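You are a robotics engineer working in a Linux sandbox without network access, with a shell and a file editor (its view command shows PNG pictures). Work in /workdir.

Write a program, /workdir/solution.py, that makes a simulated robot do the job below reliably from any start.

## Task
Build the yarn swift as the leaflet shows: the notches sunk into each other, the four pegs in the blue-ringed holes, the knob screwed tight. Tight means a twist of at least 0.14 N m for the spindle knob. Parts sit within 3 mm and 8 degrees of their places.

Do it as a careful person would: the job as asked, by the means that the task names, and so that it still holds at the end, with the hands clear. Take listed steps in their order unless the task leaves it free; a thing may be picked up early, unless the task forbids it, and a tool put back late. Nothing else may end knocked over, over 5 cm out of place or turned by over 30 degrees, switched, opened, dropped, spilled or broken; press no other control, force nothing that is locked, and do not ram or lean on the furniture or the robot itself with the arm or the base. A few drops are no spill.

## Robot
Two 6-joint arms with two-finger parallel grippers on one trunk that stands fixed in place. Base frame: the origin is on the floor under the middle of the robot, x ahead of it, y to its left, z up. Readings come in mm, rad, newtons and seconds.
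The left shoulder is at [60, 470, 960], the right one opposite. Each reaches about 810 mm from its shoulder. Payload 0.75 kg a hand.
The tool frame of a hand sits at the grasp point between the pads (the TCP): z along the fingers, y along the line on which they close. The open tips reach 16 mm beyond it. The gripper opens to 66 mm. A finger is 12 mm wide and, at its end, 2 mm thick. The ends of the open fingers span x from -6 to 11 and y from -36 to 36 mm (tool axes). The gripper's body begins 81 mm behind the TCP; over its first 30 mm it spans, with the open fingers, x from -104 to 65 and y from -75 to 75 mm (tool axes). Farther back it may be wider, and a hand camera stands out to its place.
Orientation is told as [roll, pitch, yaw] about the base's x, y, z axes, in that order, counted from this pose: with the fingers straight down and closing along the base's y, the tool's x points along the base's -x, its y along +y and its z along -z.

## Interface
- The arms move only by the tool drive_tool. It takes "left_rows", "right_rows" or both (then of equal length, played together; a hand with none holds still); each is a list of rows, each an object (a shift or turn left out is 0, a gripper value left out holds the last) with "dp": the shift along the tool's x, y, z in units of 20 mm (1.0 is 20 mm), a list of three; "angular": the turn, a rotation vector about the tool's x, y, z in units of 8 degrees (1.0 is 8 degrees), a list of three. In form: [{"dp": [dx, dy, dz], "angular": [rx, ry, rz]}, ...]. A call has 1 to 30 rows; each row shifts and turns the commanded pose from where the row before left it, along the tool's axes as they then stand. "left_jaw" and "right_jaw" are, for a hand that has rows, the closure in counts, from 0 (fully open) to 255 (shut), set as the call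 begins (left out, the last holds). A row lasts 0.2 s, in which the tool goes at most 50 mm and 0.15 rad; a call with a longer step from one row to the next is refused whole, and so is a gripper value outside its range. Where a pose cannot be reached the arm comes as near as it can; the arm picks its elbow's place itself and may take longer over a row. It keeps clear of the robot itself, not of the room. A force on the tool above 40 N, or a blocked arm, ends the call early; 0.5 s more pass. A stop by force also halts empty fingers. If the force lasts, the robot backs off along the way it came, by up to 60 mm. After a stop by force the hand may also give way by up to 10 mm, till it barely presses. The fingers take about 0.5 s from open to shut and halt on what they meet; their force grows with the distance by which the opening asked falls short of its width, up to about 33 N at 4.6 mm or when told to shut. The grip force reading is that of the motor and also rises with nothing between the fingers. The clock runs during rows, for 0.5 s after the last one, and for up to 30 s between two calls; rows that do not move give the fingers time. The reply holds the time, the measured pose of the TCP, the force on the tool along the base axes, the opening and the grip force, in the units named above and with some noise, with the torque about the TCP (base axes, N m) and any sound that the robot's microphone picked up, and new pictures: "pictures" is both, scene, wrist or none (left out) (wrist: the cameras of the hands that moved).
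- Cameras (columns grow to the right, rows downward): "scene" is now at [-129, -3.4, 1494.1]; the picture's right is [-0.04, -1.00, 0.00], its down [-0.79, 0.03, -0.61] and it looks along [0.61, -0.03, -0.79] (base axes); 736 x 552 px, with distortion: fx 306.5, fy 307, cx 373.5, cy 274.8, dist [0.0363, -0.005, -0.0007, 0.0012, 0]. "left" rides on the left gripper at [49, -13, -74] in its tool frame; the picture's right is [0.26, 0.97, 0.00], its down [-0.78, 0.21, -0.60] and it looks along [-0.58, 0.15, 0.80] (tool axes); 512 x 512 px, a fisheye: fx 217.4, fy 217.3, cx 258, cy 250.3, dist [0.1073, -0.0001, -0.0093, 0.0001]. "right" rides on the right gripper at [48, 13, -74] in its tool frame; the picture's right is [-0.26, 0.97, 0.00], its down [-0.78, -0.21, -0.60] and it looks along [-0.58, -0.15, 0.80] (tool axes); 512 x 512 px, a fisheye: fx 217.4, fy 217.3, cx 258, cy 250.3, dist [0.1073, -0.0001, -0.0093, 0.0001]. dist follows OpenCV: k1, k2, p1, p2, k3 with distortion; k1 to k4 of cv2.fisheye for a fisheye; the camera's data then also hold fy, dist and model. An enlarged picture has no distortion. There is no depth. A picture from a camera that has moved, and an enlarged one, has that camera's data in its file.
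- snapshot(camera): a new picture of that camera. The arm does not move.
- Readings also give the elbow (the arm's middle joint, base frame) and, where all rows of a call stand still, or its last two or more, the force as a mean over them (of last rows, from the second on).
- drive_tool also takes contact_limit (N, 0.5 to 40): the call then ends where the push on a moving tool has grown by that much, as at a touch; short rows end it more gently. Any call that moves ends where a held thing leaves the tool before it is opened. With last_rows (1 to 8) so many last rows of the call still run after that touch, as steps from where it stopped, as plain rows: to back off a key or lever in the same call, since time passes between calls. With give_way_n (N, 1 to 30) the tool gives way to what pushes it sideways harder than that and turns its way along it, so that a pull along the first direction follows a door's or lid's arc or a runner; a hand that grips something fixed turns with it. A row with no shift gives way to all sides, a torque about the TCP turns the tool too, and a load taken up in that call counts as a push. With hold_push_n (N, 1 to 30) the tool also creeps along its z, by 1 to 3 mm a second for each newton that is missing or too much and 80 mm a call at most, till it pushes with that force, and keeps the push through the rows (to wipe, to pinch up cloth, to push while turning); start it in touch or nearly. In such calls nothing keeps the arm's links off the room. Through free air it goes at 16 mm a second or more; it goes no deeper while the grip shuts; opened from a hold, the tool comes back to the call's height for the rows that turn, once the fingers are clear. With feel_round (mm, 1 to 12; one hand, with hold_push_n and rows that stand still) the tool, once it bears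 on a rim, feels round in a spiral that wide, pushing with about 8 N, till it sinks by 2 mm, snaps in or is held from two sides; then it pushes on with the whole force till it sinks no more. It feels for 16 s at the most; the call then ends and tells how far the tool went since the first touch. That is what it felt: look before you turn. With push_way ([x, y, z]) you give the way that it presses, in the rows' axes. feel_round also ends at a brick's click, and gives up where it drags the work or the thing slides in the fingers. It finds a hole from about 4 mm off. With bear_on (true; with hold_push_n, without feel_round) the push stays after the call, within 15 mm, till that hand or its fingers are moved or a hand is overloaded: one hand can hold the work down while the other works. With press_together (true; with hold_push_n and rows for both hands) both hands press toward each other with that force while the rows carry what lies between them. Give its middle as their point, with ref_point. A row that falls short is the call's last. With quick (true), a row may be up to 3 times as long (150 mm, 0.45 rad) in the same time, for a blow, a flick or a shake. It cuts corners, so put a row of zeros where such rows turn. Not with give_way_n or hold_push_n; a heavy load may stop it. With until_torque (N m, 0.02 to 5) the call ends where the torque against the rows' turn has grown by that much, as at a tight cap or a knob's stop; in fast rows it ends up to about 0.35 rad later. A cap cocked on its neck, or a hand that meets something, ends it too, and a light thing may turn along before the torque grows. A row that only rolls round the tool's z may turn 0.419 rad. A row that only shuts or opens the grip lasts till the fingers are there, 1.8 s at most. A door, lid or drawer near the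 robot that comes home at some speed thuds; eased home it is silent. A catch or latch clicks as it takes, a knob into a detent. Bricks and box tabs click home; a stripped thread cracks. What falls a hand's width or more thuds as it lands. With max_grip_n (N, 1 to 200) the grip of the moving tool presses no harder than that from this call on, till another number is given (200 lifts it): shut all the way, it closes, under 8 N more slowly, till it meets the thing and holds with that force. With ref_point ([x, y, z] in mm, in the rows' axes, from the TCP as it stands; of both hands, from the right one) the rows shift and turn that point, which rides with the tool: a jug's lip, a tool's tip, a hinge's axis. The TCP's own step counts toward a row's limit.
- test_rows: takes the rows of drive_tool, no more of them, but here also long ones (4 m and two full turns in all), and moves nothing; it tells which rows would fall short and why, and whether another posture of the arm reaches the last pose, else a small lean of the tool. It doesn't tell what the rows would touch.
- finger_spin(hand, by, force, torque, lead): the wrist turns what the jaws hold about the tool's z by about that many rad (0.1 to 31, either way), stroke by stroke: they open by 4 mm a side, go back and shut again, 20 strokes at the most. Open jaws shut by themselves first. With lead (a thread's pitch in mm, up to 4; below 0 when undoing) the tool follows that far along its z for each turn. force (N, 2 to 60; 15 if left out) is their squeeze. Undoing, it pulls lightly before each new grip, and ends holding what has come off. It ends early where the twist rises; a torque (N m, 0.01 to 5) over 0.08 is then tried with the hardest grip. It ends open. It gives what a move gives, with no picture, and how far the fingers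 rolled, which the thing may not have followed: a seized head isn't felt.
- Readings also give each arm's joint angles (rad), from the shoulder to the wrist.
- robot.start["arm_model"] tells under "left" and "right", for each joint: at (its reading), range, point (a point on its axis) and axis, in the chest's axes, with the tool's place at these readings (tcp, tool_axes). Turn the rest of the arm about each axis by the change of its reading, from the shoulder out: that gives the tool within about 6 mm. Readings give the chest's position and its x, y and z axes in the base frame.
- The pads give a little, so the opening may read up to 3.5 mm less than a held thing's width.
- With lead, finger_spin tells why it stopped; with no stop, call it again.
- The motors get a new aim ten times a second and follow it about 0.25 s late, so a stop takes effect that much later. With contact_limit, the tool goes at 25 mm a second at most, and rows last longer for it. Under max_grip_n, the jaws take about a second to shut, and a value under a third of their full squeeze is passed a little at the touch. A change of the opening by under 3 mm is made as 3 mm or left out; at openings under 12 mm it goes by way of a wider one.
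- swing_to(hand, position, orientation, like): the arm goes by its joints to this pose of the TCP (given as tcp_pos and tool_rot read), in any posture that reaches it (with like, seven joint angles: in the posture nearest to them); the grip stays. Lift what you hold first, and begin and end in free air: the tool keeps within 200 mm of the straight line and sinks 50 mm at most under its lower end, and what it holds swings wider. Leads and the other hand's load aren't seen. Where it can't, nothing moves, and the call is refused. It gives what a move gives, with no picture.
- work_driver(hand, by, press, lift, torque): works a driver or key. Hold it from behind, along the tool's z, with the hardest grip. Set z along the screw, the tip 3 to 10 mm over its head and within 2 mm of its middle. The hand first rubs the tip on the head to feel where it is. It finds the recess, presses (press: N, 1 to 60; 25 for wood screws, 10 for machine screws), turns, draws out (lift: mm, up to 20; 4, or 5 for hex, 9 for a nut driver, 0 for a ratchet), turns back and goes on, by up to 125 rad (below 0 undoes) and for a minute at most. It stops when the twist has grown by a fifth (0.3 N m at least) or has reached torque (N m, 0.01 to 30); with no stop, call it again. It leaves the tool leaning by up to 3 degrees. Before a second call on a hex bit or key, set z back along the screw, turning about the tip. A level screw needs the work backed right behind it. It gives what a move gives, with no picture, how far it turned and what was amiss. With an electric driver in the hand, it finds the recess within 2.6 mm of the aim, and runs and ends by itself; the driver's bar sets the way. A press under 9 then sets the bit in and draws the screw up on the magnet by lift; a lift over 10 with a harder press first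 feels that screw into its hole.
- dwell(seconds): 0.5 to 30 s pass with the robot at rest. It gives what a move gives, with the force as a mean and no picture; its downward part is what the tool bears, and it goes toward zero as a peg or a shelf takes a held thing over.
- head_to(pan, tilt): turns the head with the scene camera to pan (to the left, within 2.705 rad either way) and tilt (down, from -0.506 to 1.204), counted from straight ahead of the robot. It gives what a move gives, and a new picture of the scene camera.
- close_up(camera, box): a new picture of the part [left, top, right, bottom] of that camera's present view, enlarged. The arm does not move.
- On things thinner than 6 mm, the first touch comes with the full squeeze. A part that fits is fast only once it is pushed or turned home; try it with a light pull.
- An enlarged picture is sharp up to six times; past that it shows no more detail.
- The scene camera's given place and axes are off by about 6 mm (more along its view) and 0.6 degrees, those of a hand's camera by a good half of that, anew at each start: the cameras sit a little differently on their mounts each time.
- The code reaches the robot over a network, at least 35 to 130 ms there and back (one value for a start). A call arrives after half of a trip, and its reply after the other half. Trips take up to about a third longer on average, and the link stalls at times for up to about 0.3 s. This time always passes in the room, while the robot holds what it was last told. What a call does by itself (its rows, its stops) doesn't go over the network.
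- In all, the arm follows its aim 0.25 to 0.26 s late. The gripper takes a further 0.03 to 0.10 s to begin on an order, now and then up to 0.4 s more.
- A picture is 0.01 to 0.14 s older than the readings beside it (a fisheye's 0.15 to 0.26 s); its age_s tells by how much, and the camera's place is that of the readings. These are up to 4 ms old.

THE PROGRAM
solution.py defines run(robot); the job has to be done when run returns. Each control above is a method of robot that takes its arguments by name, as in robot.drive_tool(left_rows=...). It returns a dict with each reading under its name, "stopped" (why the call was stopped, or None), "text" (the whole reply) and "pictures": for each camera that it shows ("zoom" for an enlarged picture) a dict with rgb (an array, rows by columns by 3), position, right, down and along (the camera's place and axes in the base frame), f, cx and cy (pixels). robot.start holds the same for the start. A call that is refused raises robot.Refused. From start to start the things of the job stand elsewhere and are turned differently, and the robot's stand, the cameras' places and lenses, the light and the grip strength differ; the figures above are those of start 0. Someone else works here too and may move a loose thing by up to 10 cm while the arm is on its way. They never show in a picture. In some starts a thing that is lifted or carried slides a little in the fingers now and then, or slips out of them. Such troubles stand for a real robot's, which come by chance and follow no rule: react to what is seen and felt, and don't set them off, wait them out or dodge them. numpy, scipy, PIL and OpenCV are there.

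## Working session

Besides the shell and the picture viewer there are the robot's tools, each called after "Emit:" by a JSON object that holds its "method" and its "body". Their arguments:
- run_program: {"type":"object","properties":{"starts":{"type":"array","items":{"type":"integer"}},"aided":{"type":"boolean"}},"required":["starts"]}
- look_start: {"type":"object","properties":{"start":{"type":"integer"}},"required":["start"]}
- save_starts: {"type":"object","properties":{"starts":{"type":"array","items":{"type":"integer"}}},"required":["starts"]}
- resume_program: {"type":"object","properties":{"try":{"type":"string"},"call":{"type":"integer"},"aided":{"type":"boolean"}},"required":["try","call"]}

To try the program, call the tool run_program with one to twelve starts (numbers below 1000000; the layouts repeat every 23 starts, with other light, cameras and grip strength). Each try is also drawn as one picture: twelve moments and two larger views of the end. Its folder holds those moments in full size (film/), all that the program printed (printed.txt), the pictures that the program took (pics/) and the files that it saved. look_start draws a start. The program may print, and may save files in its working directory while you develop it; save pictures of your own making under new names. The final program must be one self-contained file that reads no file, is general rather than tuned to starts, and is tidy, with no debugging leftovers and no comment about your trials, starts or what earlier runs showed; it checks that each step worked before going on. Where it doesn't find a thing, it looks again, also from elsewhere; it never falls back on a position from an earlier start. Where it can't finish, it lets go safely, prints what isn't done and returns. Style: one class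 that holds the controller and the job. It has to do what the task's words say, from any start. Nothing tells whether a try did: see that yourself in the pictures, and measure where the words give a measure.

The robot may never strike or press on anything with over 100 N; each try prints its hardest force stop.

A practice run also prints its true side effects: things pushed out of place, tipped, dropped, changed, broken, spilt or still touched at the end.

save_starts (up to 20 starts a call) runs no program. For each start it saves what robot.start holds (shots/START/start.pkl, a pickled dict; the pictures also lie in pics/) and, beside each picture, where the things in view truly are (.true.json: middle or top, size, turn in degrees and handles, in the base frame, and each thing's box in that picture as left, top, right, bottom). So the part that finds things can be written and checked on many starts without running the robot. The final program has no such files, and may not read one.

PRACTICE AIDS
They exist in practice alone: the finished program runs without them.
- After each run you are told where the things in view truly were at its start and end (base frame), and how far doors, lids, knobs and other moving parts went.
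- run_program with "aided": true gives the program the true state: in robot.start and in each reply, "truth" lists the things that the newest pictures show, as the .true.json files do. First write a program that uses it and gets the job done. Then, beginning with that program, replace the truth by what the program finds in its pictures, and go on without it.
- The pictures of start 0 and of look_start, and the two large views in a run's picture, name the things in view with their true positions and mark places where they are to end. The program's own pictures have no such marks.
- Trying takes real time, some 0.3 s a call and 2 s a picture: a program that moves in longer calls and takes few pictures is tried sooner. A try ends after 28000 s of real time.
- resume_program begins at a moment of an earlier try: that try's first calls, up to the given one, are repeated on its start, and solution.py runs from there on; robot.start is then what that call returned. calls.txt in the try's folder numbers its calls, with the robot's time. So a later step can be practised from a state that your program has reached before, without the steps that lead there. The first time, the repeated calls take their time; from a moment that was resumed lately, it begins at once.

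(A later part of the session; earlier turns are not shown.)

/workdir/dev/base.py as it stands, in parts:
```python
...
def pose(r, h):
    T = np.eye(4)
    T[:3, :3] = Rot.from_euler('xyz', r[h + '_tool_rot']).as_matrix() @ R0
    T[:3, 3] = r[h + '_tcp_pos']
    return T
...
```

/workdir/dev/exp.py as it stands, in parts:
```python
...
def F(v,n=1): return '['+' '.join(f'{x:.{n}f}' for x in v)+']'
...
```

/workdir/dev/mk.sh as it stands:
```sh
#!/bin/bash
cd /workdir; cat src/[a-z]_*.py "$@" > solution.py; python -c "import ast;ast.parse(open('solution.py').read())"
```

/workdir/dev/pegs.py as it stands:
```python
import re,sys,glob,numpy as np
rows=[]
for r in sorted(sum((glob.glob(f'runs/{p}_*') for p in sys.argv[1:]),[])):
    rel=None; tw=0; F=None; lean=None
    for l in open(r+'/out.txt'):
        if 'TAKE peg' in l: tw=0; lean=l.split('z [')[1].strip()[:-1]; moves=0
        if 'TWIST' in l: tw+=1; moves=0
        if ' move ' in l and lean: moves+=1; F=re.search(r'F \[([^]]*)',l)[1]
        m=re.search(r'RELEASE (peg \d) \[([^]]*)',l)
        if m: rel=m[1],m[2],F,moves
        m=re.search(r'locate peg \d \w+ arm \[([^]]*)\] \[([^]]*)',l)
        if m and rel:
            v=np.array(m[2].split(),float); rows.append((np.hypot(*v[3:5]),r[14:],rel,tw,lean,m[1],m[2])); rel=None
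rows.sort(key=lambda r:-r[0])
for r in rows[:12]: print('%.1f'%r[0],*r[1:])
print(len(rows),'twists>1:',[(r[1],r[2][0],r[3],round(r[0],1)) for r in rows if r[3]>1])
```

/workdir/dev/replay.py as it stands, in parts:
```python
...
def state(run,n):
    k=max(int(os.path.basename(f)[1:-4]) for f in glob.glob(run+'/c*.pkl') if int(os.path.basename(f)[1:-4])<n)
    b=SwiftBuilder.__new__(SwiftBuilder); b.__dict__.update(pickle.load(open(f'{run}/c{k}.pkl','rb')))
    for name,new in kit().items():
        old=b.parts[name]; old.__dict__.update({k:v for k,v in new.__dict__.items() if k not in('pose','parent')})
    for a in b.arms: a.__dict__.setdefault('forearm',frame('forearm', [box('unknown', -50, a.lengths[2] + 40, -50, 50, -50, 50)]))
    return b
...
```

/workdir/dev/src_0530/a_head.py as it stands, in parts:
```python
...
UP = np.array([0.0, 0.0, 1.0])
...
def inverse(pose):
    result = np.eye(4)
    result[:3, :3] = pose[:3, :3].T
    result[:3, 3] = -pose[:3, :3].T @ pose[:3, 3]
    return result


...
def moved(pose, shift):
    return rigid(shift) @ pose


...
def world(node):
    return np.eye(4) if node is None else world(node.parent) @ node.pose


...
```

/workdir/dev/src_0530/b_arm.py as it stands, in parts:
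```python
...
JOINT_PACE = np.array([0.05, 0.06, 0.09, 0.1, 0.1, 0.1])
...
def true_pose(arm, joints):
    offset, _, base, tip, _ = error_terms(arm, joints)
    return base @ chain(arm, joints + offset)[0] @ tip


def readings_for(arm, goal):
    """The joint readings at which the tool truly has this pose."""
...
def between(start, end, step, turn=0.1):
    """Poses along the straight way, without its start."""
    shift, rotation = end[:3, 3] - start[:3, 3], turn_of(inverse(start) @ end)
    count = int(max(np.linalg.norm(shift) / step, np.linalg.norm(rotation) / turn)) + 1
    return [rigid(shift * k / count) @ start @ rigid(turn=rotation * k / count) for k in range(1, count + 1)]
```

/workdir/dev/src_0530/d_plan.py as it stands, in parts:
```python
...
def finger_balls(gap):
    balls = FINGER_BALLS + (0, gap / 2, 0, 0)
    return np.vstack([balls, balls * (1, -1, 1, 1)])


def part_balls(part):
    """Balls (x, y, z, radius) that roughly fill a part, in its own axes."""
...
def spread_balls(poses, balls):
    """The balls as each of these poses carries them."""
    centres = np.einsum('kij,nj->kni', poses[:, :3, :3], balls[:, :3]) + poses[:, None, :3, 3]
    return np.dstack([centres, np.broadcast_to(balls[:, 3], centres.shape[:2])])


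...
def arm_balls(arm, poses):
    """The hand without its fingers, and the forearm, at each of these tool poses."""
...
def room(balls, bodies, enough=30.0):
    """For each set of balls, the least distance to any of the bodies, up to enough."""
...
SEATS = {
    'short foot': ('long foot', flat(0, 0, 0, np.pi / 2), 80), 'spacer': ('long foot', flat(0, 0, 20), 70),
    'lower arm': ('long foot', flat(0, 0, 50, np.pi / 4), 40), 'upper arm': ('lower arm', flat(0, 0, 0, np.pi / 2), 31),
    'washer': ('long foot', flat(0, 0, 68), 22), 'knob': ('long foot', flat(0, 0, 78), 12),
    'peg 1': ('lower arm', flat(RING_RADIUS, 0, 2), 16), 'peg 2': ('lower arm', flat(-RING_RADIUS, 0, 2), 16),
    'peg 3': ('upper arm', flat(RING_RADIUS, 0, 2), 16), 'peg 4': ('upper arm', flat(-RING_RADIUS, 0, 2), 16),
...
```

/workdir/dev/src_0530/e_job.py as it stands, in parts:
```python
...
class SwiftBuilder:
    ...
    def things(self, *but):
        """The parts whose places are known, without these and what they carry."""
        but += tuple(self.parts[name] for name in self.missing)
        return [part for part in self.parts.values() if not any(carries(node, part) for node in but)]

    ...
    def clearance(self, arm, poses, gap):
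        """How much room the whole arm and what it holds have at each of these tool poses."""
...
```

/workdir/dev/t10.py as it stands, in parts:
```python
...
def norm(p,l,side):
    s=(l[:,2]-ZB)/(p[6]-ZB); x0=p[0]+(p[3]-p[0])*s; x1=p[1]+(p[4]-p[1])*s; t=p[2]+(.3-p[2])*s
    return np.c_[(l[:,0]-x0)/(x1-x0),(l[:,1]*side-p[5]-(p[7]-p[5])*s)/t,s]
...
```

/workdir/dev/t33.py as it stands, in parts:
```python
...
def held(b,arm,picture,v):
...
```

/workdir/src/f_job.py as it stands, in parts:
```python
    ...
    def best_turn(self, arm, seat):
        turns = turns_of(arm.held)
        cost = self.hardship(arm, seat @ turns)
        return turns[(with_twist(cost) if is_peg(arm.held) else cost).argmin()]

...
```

Emit:
{"method": "resume_program", "body": {"try": "081_start194", "call": 114}}

```text
start 194: the program ran to its end; ended at 394 s after 66 calls; force stops 0; side effects: none; picture: runs/082_start194/film.png
truly, at the start (base frame, mm): long swift foot middle [497.0, -104.0, 785.0], turned -92.0 degrees; short swift foot middle [378.0, -71.0, 750.0], turned -83.0 degrees; tall spacer middle [574.0, -135.0, 755.0], turned -155.0 degrees; lower swift arm middle [417.0, 396.0, 749.0], turned 24.0 degrees; upper swift arm middle [448.0, 208.0, 749.0], turned -2.0 degrees; nylon washer middle [525.0, -410.0, 745.0], turned -145.0 degrees; skein peg middle [601.0, -286.0, 802.0], turned -90.0 degrees; skein peg middle [601.0, -329.0, 802.0], turned -90.0 degrees; skein peg middle [601.0, -372.0, 802.0], turned -90.0 degrees; skein peg middle [600.0, -415.0, 802.0], turned -90.0 degrees; yarn guide post middle [600.0, -458.0, 810.0], turned -90.0 degrees; spindle knob middle [324.0, -295.0, 751.0], turned -129.0 degrees; peg block middle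 [601.0, -372.0, 752.0], turned -90.0 degrees
truly, at the end (base frame, mm): long swift foot middle [408.0, -68.0, 785.0], turned -61.0 degrees; short swift foot middle [388.0, -34.0, 750.0], turned 30.0 degrees; tall spacer middle [574.0, -135.0, 755.0], turned -155.0 degrees; lower swift arm middle [417.0, 396.0, 749.0], turned 24.0 degrees; upper swift arm middle [448.0, 208.0, 749.0], turned -2.0 degrees; nylon washer middle [525.0, -410.0, 745.0], turned -145.0 degrees; skein peg middle [601.0, -286.0, 802.0], turned -90.0 degrees; skein peg middle [601.0, -329.0, 802.0], turned -90.0 degrees; skein peg middle [601.0, -372.0, 802.0], turned -90.0 degrees; skein peg middle [600.0, -415.0, 802.0], turned -90.0 degrees; yarn guide post middle [600.0, -458.0, 810.0], turned -90.0 degrees; spindle knob middle [324.0, -295.0, 751.0], turned -129.0 degrees
Not done: short foot, spacer, lower arm, upper arm, washer, knob, peg 1, peg 2, peg 3, peg 4, post, final check
```

Emit:
{"method": "resume_program", "body": {"try": "081_start194", "call": 73}}

```text
start 194: the program ran to its end; ended at 351 s after 80 calls; force stops 0; side effects: none; picture: runs/083_start194/film.png
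truly, at the start (base frame, mm): long swift foot middle [497.0, -104.0, 785.0], turned -92.0 degrees; short swift foot middle [378.0, -71.0, 750.0], turned -83.0 degrees; tall spacer middle [574.0, -135.0, 755.0], turned -155.0 degrees; lower swift arm middle [417.0, 396.0, 749.0], turned 24.0 degrees; upper swift arm middle [448.0, 208.0, 749.0], turned -2.0 degrees; nylon washer middle [525.0, -410.0, 745.0], turned -145.0 degrees; skein peg middle [601.0, -286.0, 802.0], turned -90.0 degrees; skein peg middle [601.0, -329.0, 802.0], turned -90.0 degrees; skein peg middle [601.0, -372.0, 802.0], turned -90.0 degrees; skein peg middle [600.0, -415.0, 802.0], turned -90.0 degrees; yarn guide post middle [600.0, -458.0, 810.0], turned -90.0 degrees; spindle knob middle [324.0, -295.0, 751.0], turned -129.0 degrees; peg block middle [601.0, -372.0, 752.0], turned -90.0 degrees
truly, at the end (base frame, mm): long swift foot middle [406.0, -69.0, 785.0], turned -60.0 degrees; short swift foot middle [386.0, -34.0, 750.0], turned 30.0 degrees; tall spacer middle [574.0, -135.0, 755.0], turned -155.0 degrees; lower swift arm middle [417.0, 396.0, 749.0], turned 24.0 degrees; upper swift arm middle [448.0, 208.0, 749.0], turned -2.0 degrees; nylon washer middle [525.0, -410.0, 745.0], turned -145.0 degrees; skein peg middle [601.0, -286.0, 802.0], turned -90.0 degrees; skein peg middle [601.0, -329.0, 802.0], turned -90.0 degrees; skein peg middle [601.0, -372.0, 802.0], turned -90.0 degrees; skein peg middle [600.0, -415.0, 802.0], turned -90.0 degrees; yarn guide post middle [600.0, -458.0, 810.0], turned -90.0 degrees; spindle knob middle [324.0, -295.0, 751.0], turned -129.0 degrees
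Not done: short foot, spacer, lower arm, upper arm, washer, knob, peg 1, peg 2, peg 3, peg 4, post, final check
```

```bash
cd /workdir; dev/mk.sh dev/exp.py; df -h . | tail -1
```

```text
/dev/vda        252G   14G   68G  17% /
```

Emit:
{"method": "run_program", "body": {"starts": [196,197,198,199,200,201,202,203,204,205,206,207]}}

```text
start 196: the program ran to its end; ended at 856 s after 445 calls; force stops 0; side effects: none; picture: runs/084_start196/film.png
truly, at the start (base frame, mm): long swift foot middle [529.0, -95.0, 785.0], turned 148.0 degrees; short swift foot middle [395.0, 106.0, 750.0], turned 153.0 degrees; tall spacer middle [336.0, -11.0, 755.0], turned -30.0 degrees; lower swift arm middle [471.0, 373.0, 749.0], turned -180.0 degrees; upper swift arm middle [439.0, 319.0, 749.0], turned 2.0 degrees; nylon washer middle [343.0, -221.0, 745.0], turned 112.0 degrees; skein peg middle [636.0, -284.0, 802.0], turned -126.0 degrees; skein peg middle [611.0, -319.0, 802.0], turned -126.0 degrees; skein peg middle [586.0, -354.0, 802.0], turned -126.0 degrees; skein peg middle [561.0, -389.0, 802.0], turned -126.0 degrees; yarn guide post middle [536.0, -424.0, 810.0], turned -126.0 degrees; spindle knob middle [318.0, -485.0, 751.0], turned 23.0 degrees; peg block middle [586.0, -354.0, 752.0], turned -126.0 degrees
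truly, at the end (base frame, mm): long swift foot middle [411.0, -43.0, 785.0], turned -36.0 degrees; short swift foot middle [379.0, -20.0, 750.0], turned -125.0 degrees; tall spacer middle [379.0, -21.0, 775.0], turned 158.0 degrees; lower swift arm middle [379.0, -20.0, 799.0], turned 9.0 degrees; upper swift arm middle [380.0, -20.0, 799.0], turned 98.0 degrees; nylon washer middle [379.0, -20.0, 813.0], turned 153.0 degrees; skein peg middle [396.0, -128.0, 847.0], turned -81.0 degrees; skein peg middle [364.0, 90.0, 847.0], turned 173.0 degrees; skein peg middle [271.0, -38.0, 847.0], turned -171.0 degrees; skein peg middle [487.0, -3.0, 847.0], turned 8.0 degrees; yarn guide post middle [527.0, -127.0, 806.0], turned 144.0 degrees; spindle knob middle [379.0, -20.0, 830.0], turned 83.0 degrees
peg 3: the peg 3 does not sit in its place
The swift is built.

start 197: the program ran to its end; ended at 804 s after 403 calls; force stops 0; side effects: none; picture: runs/084_start197/film.png
truly, at the start (base frame, mm): long swift foot middle [505.0, -80.0, 785.0], turned 59.0 degrees; short swift foot middle [401.0, 133.0, 750.0], turned 165.0 degrees; tall spacer middle [311.0, -195.0, 755.0], turned 73.0 degrees; lower swift arm middle [449.0, 360.0, 749.0], turned -14.0 degrees; upper swift arm middle [506.0, 213.0, 749.0], turned 1.0 degrees; nylon washer middle [536.0, -278.0, 745.0], turned -101.0 degrees; skein peg middle [574.0, -374.0, 802.0], turned -125.0 degrees; skein peg middle [549.0, -409.0, 802.0], turned -125.0 degrees; skein peg middle [524.0, -445.0, 802.0], turned -125.0 degrees; skein peg middle [499.0, -480.0, 802.0], turned -125.0 degrees; yarn guide post middle [474.0, -515.0, 810.0], turned -125.0 degrees; spindle knob middle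 [299.0, -311.0, 751.0], turned 61.0 degrees; peg block middle [524.0, -445.0, 752.0], turned -125.0 degrees
truly, at the end (base frame, mm): long swift foot middle [368.0, -67.0, 785.0], turned -87.0 degrees; short swift foot middle [366.0, -27.0, 750.0], turned 4.0 degrees; tall spacer middle [366.0, -27.0, 775.0], turned -12.0 degrees; lower swift arm middle [366.0, -27.0, 799.0], turned 139.0 degrees; upper swift arm middle [367.0, -27.0, 799.0], turned -131.0 degrees; nylon washer middle [366.0, -27.0, 813.0], turned 25.0 degrees; skein peg middle [448.0, -99.0, 847.0], turned -44.0 degrees; skein peg middle [284.0, 45.0, 847.0], turned 48.0 degrees; skein peg middle [295.0, -110.0, 847.0], turned 51.0 degrees; skein peg middle [439.0, 55.0, 847.0], turned 47.0 degrees; yarn guide post middle [376.0, -208.0, 806.0], turned 93.0 degrees; spindle knob middle [366.0, -27.0, 830.0], turned 159.0 degrees; peg block middle [518.0, -446.0, 752.0], turned -125.0 degrees
The swift is built.

start 198: the program ran to its end; ended at 865 s after 456 calls; force stops 0; side effects: none; picture: runs/084_start198/film.png
truly, at the start (base frame, mm): long swift foot middle [432.0, 10.0, 785.0], turned -162.0 degrees; short swift foot middle [416.0, 179.0, 750.0], turned -157.0 degrees; tall spacer middle [411.0, -329.0, 755.0], turned 155.0 degrees; lower swift arm middle [422.0, 477.0, 749.0], turned -154.0 degrees; upper swift arm middle [526.0, 325.0, 749.0], turned 3.0 degrees; nylon washer middle [587.0, -91.0, 745.0], turned -81.0 degrees; skein peg middle [522.0, -284.0, 802.0], turned -64.0 degrees; skein peg middle [542.0, -323.0, 802.0], turned -64.0 degrees; skein peg middle [561.0, -361.0, 802.0], turned -64.0 degrees; skein peg middle [580.0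, -400.0, 802.0], turned -64.0 degrees; yarn guide post middle [599.0, -438.0, 810.0], turned -64.0 degrees; spindle knob middle [481.0, -105.0, 751.0], turned -54.0 degrees; peg block middle [561.0, -361.0, 752.0], turned -64.0 degrees
truly, at the end (base frame, mm): long swift foot middle [369.0, -47.0, 785.0], turned -97.0 degrees; short swift foot middle [374.0, -7.0, 750.0], turned -8.0 degrees; tall spacer middle [374.0, -7.0, 775.0], turned 57.0 degrees; lower swift arm middle [375.0, -8.0, 799.0], turned 124.0 degrees; upper swift arm middle [375.0, -8.0, 799.0], turned 35.0 degrees; nylon washer middle [375.0, -7.0, 813.0], turned -152.0 degrees; skein peg middle [435.0, -100.0, 847.0], turned 32.0 degrees; skein peg middle [312.0, 83.0, 847.0], turned 48.0 degrees; skein peg middle [465.0, 56.0, 847.0], turned 37.0 degrees; skein peg middle [284.0, -71.0, 847.0], turned -52.0 degrees; yarn guide post middle [351.0, -187.0, 806.0], turned 82.0 degrees; spindle knob middle [375.0, -7.0, 830.0], turned -136.0 degrees
The swift is built.

start 199: the program ran to its end; ended at 782 s after 405 calls; force stops 0; side effects: none; picture: runs/084_start199/film.png
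truly, at the start (base frame, mm): long swift foot middle [404.0, -32.0, 785.0], turned 76.0 degrees; short swift foot middle [414.0, 182.0, 750.0], turned 5.0 degrees; tall spacer middle [337.0, -238.0, 755.0], turned 152.0 degrees; lower swift arm middle [457.0, 352.0, 749.0], turned -176.0 degrees; upper swift arm middle [459.0, 276.0, 749.0], turned 5.0 degrees; nylon washer middle [533.0, -164.0, 745.0], turned 4.0 degrees; skein peg middle [541.0, -224.0, 802.0], turned -87.0 degrees; skein peg middle [543.0, -267.0, 802.0], turned -87.0 degrees; skein peg middle [544.0, -310.0, 802.0], turned -87.0 degrees; skein peg middle [546.0, -353.0, 802.0], turned -87.0 degrees; yarn guide post middle [548.0, -396.0, 810.0], turned -87.0 degrees; spindle knob middle [449.0, -472.0, 751.0], turned -9.0 degrees; peg block middle [544.0, -310.0, 752.0], turned -87.0 degrees; swift leaflet middle [770.0, 69.0, 873.0], turned -89.0 degrees
truly, at the end (base frame, mm): long swift foot middle [368.0, -49.0, 785.0], turned -94.0 degrees; short swift foot middle [371.0, -9.0, 750.0], turned 176.0 degrees; tall spacer middle [371.0, -9.0, 775.0], turned 56.0 degrees; lower swift arm middle [371.0, -9.0, 799.0], turned 132.0 degrees; upper swift arm middle [371.0, -8.0, 799.0], turned 42.0 degrees; nylon washer middle [371.0, -9.0, 813.0], turned 31.0 degrees; skein peg middle [445.0, -90.0, 847.0], turned 43.0 degrees; skein peg middle [297.0, 73.0, 847.0], turned 43.0 degrees; skein peg middle [452.0, 64.0, 847.0], turned 41.0 degrees; skein peg middle [289.0, -82.0, 847.0], turned -50.0 degrees; yarn guide post middle [357.0, -190.0, 806.0], turned -94.0 degrees; spindle knob middle [371.0, -9.0, 830.0], turned 46.0 degrees
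The swift is built.

start 200: the program ran to its end; ended at 770 s after 384 calls; force stops 0; side effects: none; picture: runs/084_start200/film.png
truly, at the start (base frame, mm): long swift foot middle [460.0, -50.0, 785.0], turned -171.0 degrees; short swift foot middle [399.0, 166.0, 750.0], turned 174.0 degrees; tall spacer middle [298.0, -269.0, 755.0], turned 74.0 degrees; lower swift arm middle [563.0, 377.0, 749.0], turned 172.0 degrees; upper swift arm middle [554.0, 279.0, 749.0], turned -7.0 degrees; nylon washer middle [374.0, -281.0, 745.0], turned -170.0 degrees; skein peg middle [628.0, -303.0, 802.0], turned -110.0 degrees; skein peg middle [613.0, -344.0, 802.0], turned -110.0 degrees; skein peg middle [599.0, -384.0, 802.0], turned -110.0 degrees; skein peg middle [584.0, -424.0, 802.0], turned -110.0 degrees; yarn guide post middle [569.0, -465.0, 810.0], turned -110.0 degrees; spindle knob middle [490.0, -384.0, 751.0], turned -146.0 degrees
truly, at the end (base frame, mm): long swift foot middle [362.0, -51.0, 785.0], turned -96.0 degrees; short swift foot middle [365.0, -11.0, 750.0], turned -6.0 degrees; tall spacer middle [365.0, -11.0, 775.0], turned -22.0 degrees; lower swift arm middle [366.0, -11.0, 799.0], turned 132.0 degrees; upper swift arm middle [366.0, -11.0, 799.0], turned 41.0 degrees; nylon washer middle [366.0, -11.0, 813.0], turned -116.0 degrees; skein peg middle [293.0, 70.0, 847.0], turned 40.0 degrees; skein peg middle [439.0, -93.0, 847.0], turned -49.0 degrees; skein peg middle [284.0, -83.0, 847.0], turned 129.0 degrees; skein peg middle [449.0, 61.0, 847.0], turned 28.0 degrees; yarn guide post middle [347.0, -192.0, 806.0], turned 84.0 degrees; spindle knob middle [366.0, -11.0, 830.0], turned -71.0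 degrees
The swift is built.

start 201: the program ran to its end; ended at 884 s after 460 calls; force stops 0; side effects: none; picture: runs/084_start201/film.png
truly, at the start (base frame, mm): long swift foot middle [383.0, -294.0, 785.0], turned -109.0 degrees; short swift foot middle [380.0, 34.0, 750.0], turned -90.0 degrees; tall spacer middle [301.0, -48.0, 755.0], turned -78.0 degrees; lower swift arm middle [473.0, 449.0, 749.0], turned -148.0 degrees; upper swift arm middle [504.0, 289.0, 749.0], turned -4.0 degrees; nylon washer middle [568.0, -153.0, 745.0], turned 179.0 degrees; skein peg middle [522.0, -240.0, 802.0], turned -84.0 degrees; skein peg middle [527.0, -283.0, 802.0], turned -84.0 degrees; skein peg middle [532.0, -326.0, 802.0], turned -84.0 degrees; skein peg middle [537.0, -368.0, 802.0], turned -84.0 degrees; yarn guide post middle [542.0, -411.0, 810.0], turned -84.0 degrees; spindle knob middle [411.0, -532.0, 751.0], turned -43.0 degrees; peg block middle [532.0, -326.0, 752.0], turned -84.0 degrees
truly, at the end (base frame, mm): long swift foot middle [373.0, -40.0, 785.0], turned -112.0 degrees; short swift foot middle [387.0, -3.0, 750.0], turned -22.0 degrees; lower swift arm middle [388.0, -2.0, 799.0], turned -68.0 degrees; upper swift arm middle [388.0, -2.0, 799.0], turned -157.0 degrees; nylon washer middle [388.0, -3.0, 813.0], turned 117.0 degrees; skein peg middle [346.0, 99.0, 847.0], turned 20.0 degrees; skein peg middle [429.0, -104.0, 847.0], turned 36.0 degrees; skein peg middle [489.0, 41.0, 847.0], turned 25.0 degrees; skein peg middle [287.0, -44.0, 847.0], turned -69.0 degrees; yarn guide post middle [321.0, -172.0, 806.0], turned -112.0 degrees; spindle knob middle [388.0, -3.0, 830.0], turned 25.0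 degrees
upper arm: there is no free way for the left hand
The swift is built.

start 202: the program ran to its end; ended at 861 s after 441 calls; force stops 0; side effects: none; picture: runs/084_start202/film.png
truly, at the start (base frame, mm): long swift foot middle [532.0, -5.0, 785.0], turned 95.0 degrees; short swift foot middle [630.0, 17.0, 750.0], turned -106.0 degrees; tall spacer middle [614.0, -215.0, 755.0], turned 17.0 degrees; lower swift arm middle [599.0, 450.0, 749.0], turned 18.0 degrees; upper swift arm middle [538.0, 264.0, 749.0], turned 20.0 degrees; nylon washer middle [375.0, -158.0, 745.0], turned 136.0 degrees; skein peg middle [560.0, -279.0, 802.0], turned -75.0 degrees; skein peg middle [571.0, -321.0, 802.0], turned -75.0 degrees; skein peg middle [582.0, -362.0, 802.0], turned -75.0 degrees; skein peg middle [593.0, -404.0, 802.0], turned -75.0 degrees; yarn guide post middle [604.0, -446.0, 810.0], turned -75.0 degrees; spindle knob middle [486.0, -224.0, 751.0], turned 23.0 degrees; peg block middle [582.0, -362.0, 752.0], turned -75.0 degrees
truly, at the end (base frame, mm): long swift foot middle [418.0, -42.0, 785.0], turned -31.0 degrees; short swift foot middle [384.0, -22.0, 750.0], turned 58.0 degrees; lower swift arm middle [384.0, -22.0, 799.0], turned 13.0 degrees; upper swift arm middle [384.0, -22.0, 799.0], turned 103.0 degrees; nylon washer middle [384.0, -21.0, 813.0], turned 157.0 degrees; skein peg middle [491.0, 3.0, 847.0], turned 11.0 degrees; skein peg middle [277.0, -47.0, 847.0], turned -74.0 degrees; skein peg middle [358.0, 84.0, 847.0], turned 15.0 degrees; skein peg middle [409.0, -130.0, 847.0], turned 101.0 degrees; yarn guide post middle [540.0, -116.0, 806.0], turned -36.0 degrees; spindle knob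 middle [384.0, -22.0, 830.0], turned 112.0 degrees
The swift is built.

start 203: the program ran to its end; ended at 852 s after 439 calls; force stops 0; side effects: none; picture: runs/084_start203/film.png
truly, at the start (base frame, mm): long swift foot middle [493.0, -112.0, 785.0], turned 84.0 degrees; short swift foot middle [432.0, 152.0, 750.0], turned 19.0 degrees; tall spacer middle [411.0, -176.0, 755.0], turned -119.0 degrees; lower swift arm middle [450.0, 383.0, 749.0], turned -30.0 degrees; upper swift arm middle [454.0, 252.0, 749.0], turned 0.0 degrees; nylon washer middle [295.0, -172.0, 745.0], turned -87.0 degrees; skein peg middle [615.0, -328.0, 802.0], turned -128.0 degrees; skein peg middle [589.0, -362.0, 802.0], turned -128.0 degrees; skein peg middle [563.0, -396.0, 802.0], turned -128.0 degrees; skein peg middle [536.0, -430.0, 802.0], turned -128.0 degrees; yarn guide post middle [510.0, -464.0, 810.0], turned -128.0 degrees; spindle knob middle [281.0, -445.0, 751.0], turned 116.0 degrees; peg block middle [563.0, -396.0, 752.0], turned -128.0 degrees; swift leaflet middle [711.0, -51.0, 873.0], turned -93.0 degrees
truly, at the end (base frame, mm): long swift foot middle [413.0, -60.0, 785.0], turned -27.0 degrees; short swift foot middle [377.0, -42.0, 750.0], turned -117.0 degrees; lower swift arm middle [378.0, -42.0, 799.0], turned -160.0 degrees; upper swift arm middle [377.0, -42.0, 799.0], turned -70.0 degrees; nylon washer middle [377.0, -42.0, 813.0], turned -113.0 degrees; skein peg middle [339.0, 61.0, 847.0], turned -159.0 degrees; skein peg middle [481.0, -4.0, 847.0], turned -70.0 degrees; skein peg middle [275.0, -78.0, 847.0], turned -71.0 degrees; skein peg middle [414.0, -145.0, 847.0], turned -74.0 degrees;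 yarn guide post middle [540.0, -126.0, 806.0], turned -27.0 degrees; spindle knob middle [378.0, -42.0, 830.0], turned -99.0 degrees
peg 1: the peg 1 does not sit in its place
The swift is built.

start 204: the program ran to its end; ended at 777 s after 410 calls; force stops 0; side effects: none; picture: runs/084_start204/film.png
truly, at the start (base frame, mm): long swift foot middle [505.0, 103.0, 785.0], turned 12.0 degrees; short swift foot middle [624.0, 224.0, 750.0], turned 0.0 degrees; tall spacer middle [488.0, -429.0, 755.0], turned 134.0 degrees; lower swift arm middle [552.0, 418.0, 749.0], turned -5.0 degrees; upper swift arm middle [581.0, 314.0, 749.0], turned 2.0 degrees; nylon washer middle [370.0, -89.0, 745.0], turned 142.0 degrees; skein peg middle [636.0, -172.0, 802.0], turned -101.0 degrees; skein peg middle [628.0, -214.0, 802.0], turned -101.0 degrees; skein peg middle [620.0, -256.0, 802.0], turned -101.0 degrees; skein peg middle [611.0, -298.0, 802.0], turned -101.0 degrees; yarn guide post middle [603.0, -340.0, 810.0], turned -101.0 degrees; spindle knob middle [469.0, -290.0, 751.0], turned 91.0 degrees
truly, at the end (base frame, mm): long swift foot middle [376.0, -45.0, 785.0], turned -126.0 degrees; short swift foot middle [399.0, -13.0, 750.0], turned -36.0 degrees; lower swift arm middle [399.0, -13.0, 799.0], turned -80.0 degrees; upper swift arm middle [399.0, -14.0, 799.0], turned 10.0 degrees; nylon washer middle [399.0, -13.0, 813.0], turned -165.0 degrees; skein peg middle [379.0, 95.0, 847.0], turned 9.0 degrees; skein peg middle [418.0, -122.0, 847.0], turned -80.0 degrees; skein peg middle [507.0, 4.0, 847.0], turned 8.0 degrees; skein peg middle [289.0, -32.0, 847.0], turned -95.0 degrees; yarn guide post middle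 [292.0, -160.0, 806.0], turned 53.0 degrees; spindle knob middle [399.0, -13.0, 830.0], turned -81.0 degrees
The swift is built.

start 205: the program ran to its end; ended at 862 s after 464 calls; force stops 0; side effects: none; picture: runs/084_start205/film.png
truly, at the start (base frame, mm): long swift foot middle [501.0, 101.0, 785.0], turned 79.0 degrees; short swift foot middle [355.0, 161.0, 750.0], turned -94.0 degrees; tall spacer middle [314.0, -137.0, 755.0], turned 1.0 degrees; lower swift arm middle [469.0, 443.0, 749.0], turned -177.0 degrees; upper swift arm middle [562.0, 362.0, 749.0], turned 1.0 degrees; nylon washer middle [387.0, -21.0, 745.0], turned -98.0 degrees; skein peg middle [386.0, -245.0, 802.0], turned -63.0 degrees; skein peg middle [405.0, -284.0, 802.0], turned -63.0 degrees; skein peg middle [424.0, -322.0, 802.0], turned -63.0 degrees; skein peg middle [443.0, -361.0, 802.0], turned -63.0 degrees; yarn guide post middle [463.0, -399.0, 810.0], turned -63.0 degrees; spindle knob middle [497.0, -151.0, 751.0], turned 92.0 degrees; peg block middle [424.0, -322.0, 752.0], turned -63.0 degrees
truly, at the end (base frame, mm): long swift foot middle [428.0, -26.0, 785.0], turned 4.0 degrees; short swift foot middle [388.0, -29.0, 750.0], turned 94.0 degrees; tall spacer middle [388.0, -29.0, 775.0], turned 38.0 degrees; lower swift arm middle [388.0, -29.0, 799.0], turned -131.0 degrees; upper swift arm middle [388.0, -29.0, 799.0], turned -39.0 degrees; nylon washer middle [388.0, -29.0, 813.0], turned -77.0 degrees; skein peg middle [459.0, 54.0, 847.0], turned 53.0 degrees; skein peg middle [317.0, -113.0, 847.0], turned -34.0 degrees; skein peg middle [472.0, -99.0, 847.0], turned 39.0 degrees; skein peg middle [304.0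, 41.0, 847.0], turned 138.0 degrees; yarn guide post middle [570.0, -15.0, 806.0], turned -175.0 degrees; spindle knob middle [388.0, -29.0, 830.0], turned -60.0 degrees
spacer: the long foot has been moved
The swift is built.

start 206: the program ran to its end; ended at 815 s after 420 calls; force stops 0; side effects: none; picture: runs/084_start206/film.png
truly, at the start (base frame, mm): long swift foot middle [436.0, 81.0, 785.0], turned -45.0 degrees; short swift foot middle [494.0, 276.0, 750.0], turned 1.0 degrees; tall spacer middle [299.0, -396.0, 755.0], turned 50.0 degrees; lower swift arm middle [492.0, 549.0, 749.0], turned -165.0 degrees; upper swift arm middle [467.0, 354.0, 749.0], turned -1.0 degrees; nylon washer middle [599.0, 80.0, 745.0], turned -7.0 degrees; skein peg middle [522.0, -108.0, 802.0], turned -81.0 degrees; skein peg middle [529.0, -151.0, 802.0], turned -81.0 degrees; skein peg middle [535.0, -193.0, 802.0], turned -81.0 degrees; skein peg middle [541.0, -236.0, 802.0], turned -81.0 degrees; yarn guide post middle [548.0, -279.0, 810.0], turned -81.0 degrees; spindle knob middle [678.0, -233.0, 751.0], turned -133.0 degrees; peg block middle [535.0, -193.0, 752.0], turned -81.0 degrees
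truly, at the end (base frame, mm): long swift foot middle [345.0, -33.0, 785.0], turned -109.0 degrees; short swift foot middle [358.0, 5.0, 750.0], turned -19.0 degrees; tall spacer middle [359.0, 5.0, 775.0], turned -59.0 degrees; lower swift arm middle [359.0, 5.0, 799.0], turned 118.0 degrees; upper swift arm middle [359.0, 5.0, 799.0], turned 27.0 degrees; nylon washer middle [359.0, 5.0, 813.0], turned -69.0 degrees; skein peg middle [409.0, -94.0, 847.0], turned -77.0 degrees; skein peg middle [308.0, 102.0, 847.0], turned 12.0 degrees; skein peg middle [456.0, 54.0, 847.0], turned 26.0 degrees; skein peg middle [260.0, -45.0, 847.0], turned -85.0 degrees; yarn guide post middle [298.0, -167.0, 806.0], turned 71.0 degrees; spindle knob middle [359.0, 5.0, 830.0], turned 60.0 degrees
short foot: the short foot is not where it was
The swift is built.

start 207: the program ran to its end; ended at 1047 s after 505 calls; force stops 0; side effects: none; picture: runs/084_start207/film.png
truly, at the start (base frame, mm): long swift foot middle [569.0, -20.0, 785.0], turned 106.0 degrees; short swift foot middle [376.0, 194.0, 750.0], turned 92.0 degrees; tall spacer middle [464.0, -234.0, 755.0], turned -120.0 degrees; lower swift arm middle [567.0, 456.0, 749.0], turned 180.0 degrees; upper swift arm middle [583.0, 361.0, 749.0], turned -13.0 degrees; nylon washer middle [458.0, 30.0, 745.0], turned 166.0 degrees; skein peg middle [637.0, -230.0, 802.0], turned -104.0 degrees; skein peg middle [626.0, -271.0, 802.0], turned -104.0 degrees; skein peg middle [616.0, -313.0, 802.0], turned -104.0 degrees; skein peg middle [605.0, -355.0, 802.0], turned -104.0 degrees; yarn guide post middle [595.0, -397.0, 810.0], turned -104.0 degrees; spindle knob middle [491.0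, -369.0, 751.0], turned -67.0 degrees; peg block middle [616.0, -313.0, 752.0], turned -104.0 degrees
truly, at the end (base frame, mm): long swift foot middle [378.0, -52.0, 785.0], turned -126.0 degrees; short swift foot middle [401.0, -19.0, 750.0], turned -36.0 degrees; tall spacer middle [401.0, -19.0, 775.0], turned 112.0 degrees; lower swift arm middle [401.0, -19.0, 799.0], turned 101.0 degrees; upper swift arm middle [401.0, -19.0, 799.0], turned 10.0 degrees; nylon washer middle [401.0, -19.0, 813.0], turned 55.0 degrees; skein peg middle [380.0, 88.0, 847.0], turned 10.0 degrees; skein peg middle [421.0, -127.0, 847.0], turned 98.0 degrees; skein peg middle [294.0, -36.0, 847.0], turned 97.0 degrees; skein peg middle [509.0, -1.0, 847.0], turned 9.0 degrees; yarn guide post middle [295.0, -167.0, 806.0], turned -125.0 degrees; spindle knob middle [401.0, -19.0, 830.0], turned 84.0 degrees
long foot: the long foot has been moved
lower arm: the lower arm has slipped out of the fingers
The swift is built.
```

```bash
cd /workdir && grep -B4 "no free way" runs/084_start201/out.txt | cut -c1-170;  grep "TAKE upper" runs/084_start201/out.txt runs/081_start189/out.txt; for r in 196 203; do grep -B7 "does not sit" runs/084_start$r/out.txt | cut -c1-170; done; grep -B3 "been moved" runs/084_start205/out.txt | cut -c1-170; python dev/pegs.py 081 084 | cut -c1-200 | tail -9
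```

```text
[199]   move [-0.2 0.2 -1.5 0.0 0.2 -0.1] F [1 1 -3] gap 29.5
[200] SLIDE upper arm [-0.3 0.0 3.3 -0.7 0.2 -0.1]
[200] look left hand [0.0 0.0 0.0 0.0 0.0 0.0] | upper arm 1.00 [0.4 -0.2 -3.3 -0.7 -0.2 -0.1] | lower arm 0.00 [0.0 0.0 0.0 0.0 0.0 0.0] 
[200] LOWERED 0 calls
[200] SETBACK Setback('there is no free way for the left hand') 
runs/084_start201/out.txt:[191] TAKE upper arm left cost 2.9 at [0 0 15] z [0.21 -0.00 -0.98] cpu 35
runs/081_start189/out.txt:[194] TAKE upper arm left cost 3.2 at [0 0 16] z [-0.41 0.00 -0.91] cpu 48
[361] TWIST
[362]   move [-0.4 -0.7 -0.7 0.0 0.3 0.1] F [-3 -5 0] gap 12.3
[362] RELEASE peg 3 [-0.4 0.0 -3.8 -0.3 1.5 -45.3]
[364]   gap  F [-1 -1 -0] gap 25.5
[365]   move [-1.2 -1.0 -0.4 0.2 0.2 0.1] F [-1 0 -2] gap 25.5
[366] look right hand [0.0 0.0 0.1 0.0 0.0 -0.0] | long foot 0.99 [0.3 -0.1 0.0 0.0 0.0 -0.1] | lower arm 0.91 [0.1 -0.0 0.0 -0.0 0.1 -0.2] 
[366]   locate peg 3 upper arm [0.77 86.00] [0.1 -0.0 0.3 1.8 3.7 0.0] at [355 91 794]
[366] SETBACK Setback('the peg 3 does not sit in its place') 
[293] TWIST
[294]   move [0.7 -1.0 0.1 -0.1 -0.4 -0.3] F [-2 -5 1] gap 12.5
[294] RELEASE peg 1 [0.8 0.0 -2.9 1.3 0.9 135.4]
[296]   gap  F [0 2 -0] gap 25.4
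[297]   move [0.5 -1.5 0.3 0.1 -0.2 -0.5] F [1 0 -3] gap 25.4
[298] look right hand [0.1 0.1 -0.1 -0.0 -0.1 0.0] | long foot 1.00 [0.2 0.5 0.0 -0.0 0.0 -0.1] | lower arm 1.00 [0.1 0.0 0.0 -0.0 -0.0 -0.1] 
[298]   locate peg 1 lower arm [0.89 56.00] [0.3 -0.1 -1.2 1.4 -2.0 0.0] at [461 6 792]
[298] SETBACK Setback('the peg 1 does not sit in its place') 
[163]   locate long foot None [0.98 113.00] [-34.6 1.2 0.0 0.0 -0.0 0.5] at [394 -14 740]
[163]   ENDS long foot 0.03 SHIFTED [15.4 1.1 -0.0 0.0 -0.0 0.5]
[163] LOWERED 2 calls
[163] SETBACK Setback('the long foot has been moved') 
1.3 193 ('peg 3', '0.8 -0.0 2.3 -1.6 0.8 -135.8', '-4 -6 -2', 2) 1 -0.56 0.00 -0.83] cpu 4 0.97 68.00 -0.2 -0.1 -0.7 -1.1 -0.6 0.0
1.0 192 ('peg 4', '0.1 -0.0 -3.5 -0.4 -1.5 45.3', '-3 -5 1', 1) 1 -0.56 0.00 -0.83] cpu 6 0.99 89.00 -0.3 -0.2 -0.6 -0.9 -0.4 -0.0
0.9 201 ('peg 2', '0.5 0.0 -3.3 -1.5 -1.0 136.7', '3 2 -0', 1) 1 -0.20 -0.35 -0.91] cpu 5 1.00 77.00 0.3 0.2 -0.5 0.3 -0.9 0.0
0.9 184 ('peg 4', '0.1 -0.0 -1.8 0.4 -1.2 -45.5', '-5 -3 -0', 1) 1 -0.20 -0.35 -0.91] cpu 6 0.99 69.00 -0.2 0.6 -0.6 0.9 0.2 0.0
0.9 207 ('peg 2', '-0.5 0.0 -3.2 -1.8 -0.8 133.6', '-3 -1 0', 1) 1 -0.20 -0.35 -0.91] cpu 7 0.89 82.00 0.3 -0.4 0.5 -0.9 -0.2 0.0
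0.9 185 ('peg 2', '-0.1 -0.0 -3.3 2.2 -0.6 -134.9', '-2 -6 2', 2) 1 -0.35 -0.20 -0.91] cpu 5 0.97 74.00 -0.4 0.1 -0.6 0.9 -0.1 0.0
0.9 190 ('peg 2', '0.4 -0.0 -3.4 -1.7 -1.3 136.6', '-1 -2 0', 1) 1 -0.35 -0.20 -0.91] cpu 4 0.97 76.00 -0.1 -0.0 -0.8 -0.3 -0.8 -0.0
0.8 190 ('peg 3', '0.0 0.0 -1.8 0.5 1.5 45.8', '2 4 -1', 2) 1 -0.35 -0.20 -0.91] cpu 4 1.00 73.00 -0.1 -0.1 -0.7 0.7 -0.3 0.0
94 twists>1: [('196', 'peg 3', 3, np.float64(4.1)), ('196', 'peg 3', 2, np.float64(1.7)), ('203', 'peg 1', 2, np.float64(0.2))]
```

```bash
cd /workdir/dev && cat > t39.py <<'EOF'
from replay import *
for run,n in (('084_start201',201),('081_start189',205)):
    b=state('../runs/'+run,n); b.misses=[]
    arm=b.arms[0]; part=arm.held; parent=b.parts['lower arm']; seat=SEATS[part.name][1]
    seat=seat@b.best_turn(arm,world(parent)@seat)
    goal=world(parent)@moved(seat,51*UP)@inverse(part.pose)
    start=arm.hand.pose; low=min(start[2,3],goal[2,3])
    print(F(start[:3,3]),F(goal[:3,3]),arm.joints,readings_for(arm,goal))
    for height in low + np.array([0, 25, 50, 75, 100, 130, 160, 200, 250, 300]):
            raised = [moved(pose, max(height - pose[2, 3], 0) * UP) for pose in (start, goal)]
            ends = [np.clip(readings_for(arm, pose), arm.lowest, arm.highest) for pose in raised]
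            path = [readings_for(arm, pose) for pose in between(start, raised[0], 20)]
            path += list(np.linspace(*ends, int(np.max(np.abs(ends[1] - ends[0]) / JOINT_PACE)) + 2))
            path += [readings_for(arm, pose) for pose in between(raised[1], goal, 20)]
            path = np.clip(path, arm.lowest, arm.highest)
            poses = np.array([true_pose(arm, joints) for joints in path])
            distance = b.clearance(arm, poses, arm.gap)
            away = [np.linalg.norm(poses[:, :2, 3] - end[:2, 3], axis=1) + 150 * np.abs(path - joints)[:, 3:].max(1) for end, joints in zip((start, goal), ends)]
            wanted = np.minimum(np.minimum(distance[0] + 0.4 * away[0], distance[-1] + 0.4 * away[1]) - 4, 20)
            k=np.argmin(distance-wanted)
            balls=np.vstack([finger_balls(arm.gap), spread_balls(arm.held.pose[None], part_balls(arm.held))[0]])
            B=spread_balls(poses[[k]],balls); A=arm_balls(arm,poses[[k]])
            who=min([(room(x,[t])[0],t.name,w) for t in b.things(arm.hand)+[b.stand,b.leaflet] for w,x in (('held',B),('arm',A))])
            print(round(height),k,len(path),round(distance[k]),round(wanted[k]),F(poses[k,:3,3],0),who[1:])
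EOF
python t39.py
```

```text
[501.4 292.2 781.1] [387.4 4.4 867.1] [-0.38 -0.55  1.05 -0.    1.28 -0.29] [-1.04 -0.44  0.54  0.26  1.47  1.58]
781 4 22 -29 20 [499 246 792] ('leaflet', 'held')
806 4 23 -12 20 [500 262 811] ('leaflet', 'held')
831 5 24 -19 20 [500 262 834] ('leaflet', 'held')
856 6 25 -19 20 [500 262 856] ('leaflet', 'held')
881 8 27 -19 20 [500 262 880] ('leaflet', 'held')
911 9 31 -2 20 [500 263 911] ('leaflet', 'held')
941 11 34 -3 20 [501 263 941] ('leaflet', 'held')
981 13 39 2 20 [498 266 976] ('leaflet', 'held')
1031 15 44 4 20 [496 267 1025] ('leaflet', 'held')
1081 18 49 3 20 [498 264 1026] ('leaflet', 'held')
[630.6 344.2 781.1] [380.3 -67.1 865.1] [-0.21 -0.6   1.19  0.13  0.57 -0.28] [-0.91 -0.51  0.72 -0.38  1.12  1.05]
781 6 17 -32 20 [589 182 804] ('leaflet', 'held')
806 7 18 -15 20 [588 182 821] ('leaflet', 'held')
831 8 19 -20 20 [586 181 838] ('leaflet', 'held')
856 9 20 -22 20 [586 180 855] ('leaflet', 'held')
881 11 22 -21 20 [585 179 877] ('leaflet', 'held')
911 12 25 -7 20 [586 179 908] ('leaflet', 'held')
941 13 28 -3 20 [599 210 939] ('leaflet', 'held')
981 15 32 -5 20 [601 209 979] ('leaflet', 'held')
1031 17 37 -2 20 [594 210 1010] ('leaflet', 'held')
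1081 19 41 7 20 [588 212 1055] ('leaflet', 'held')
```

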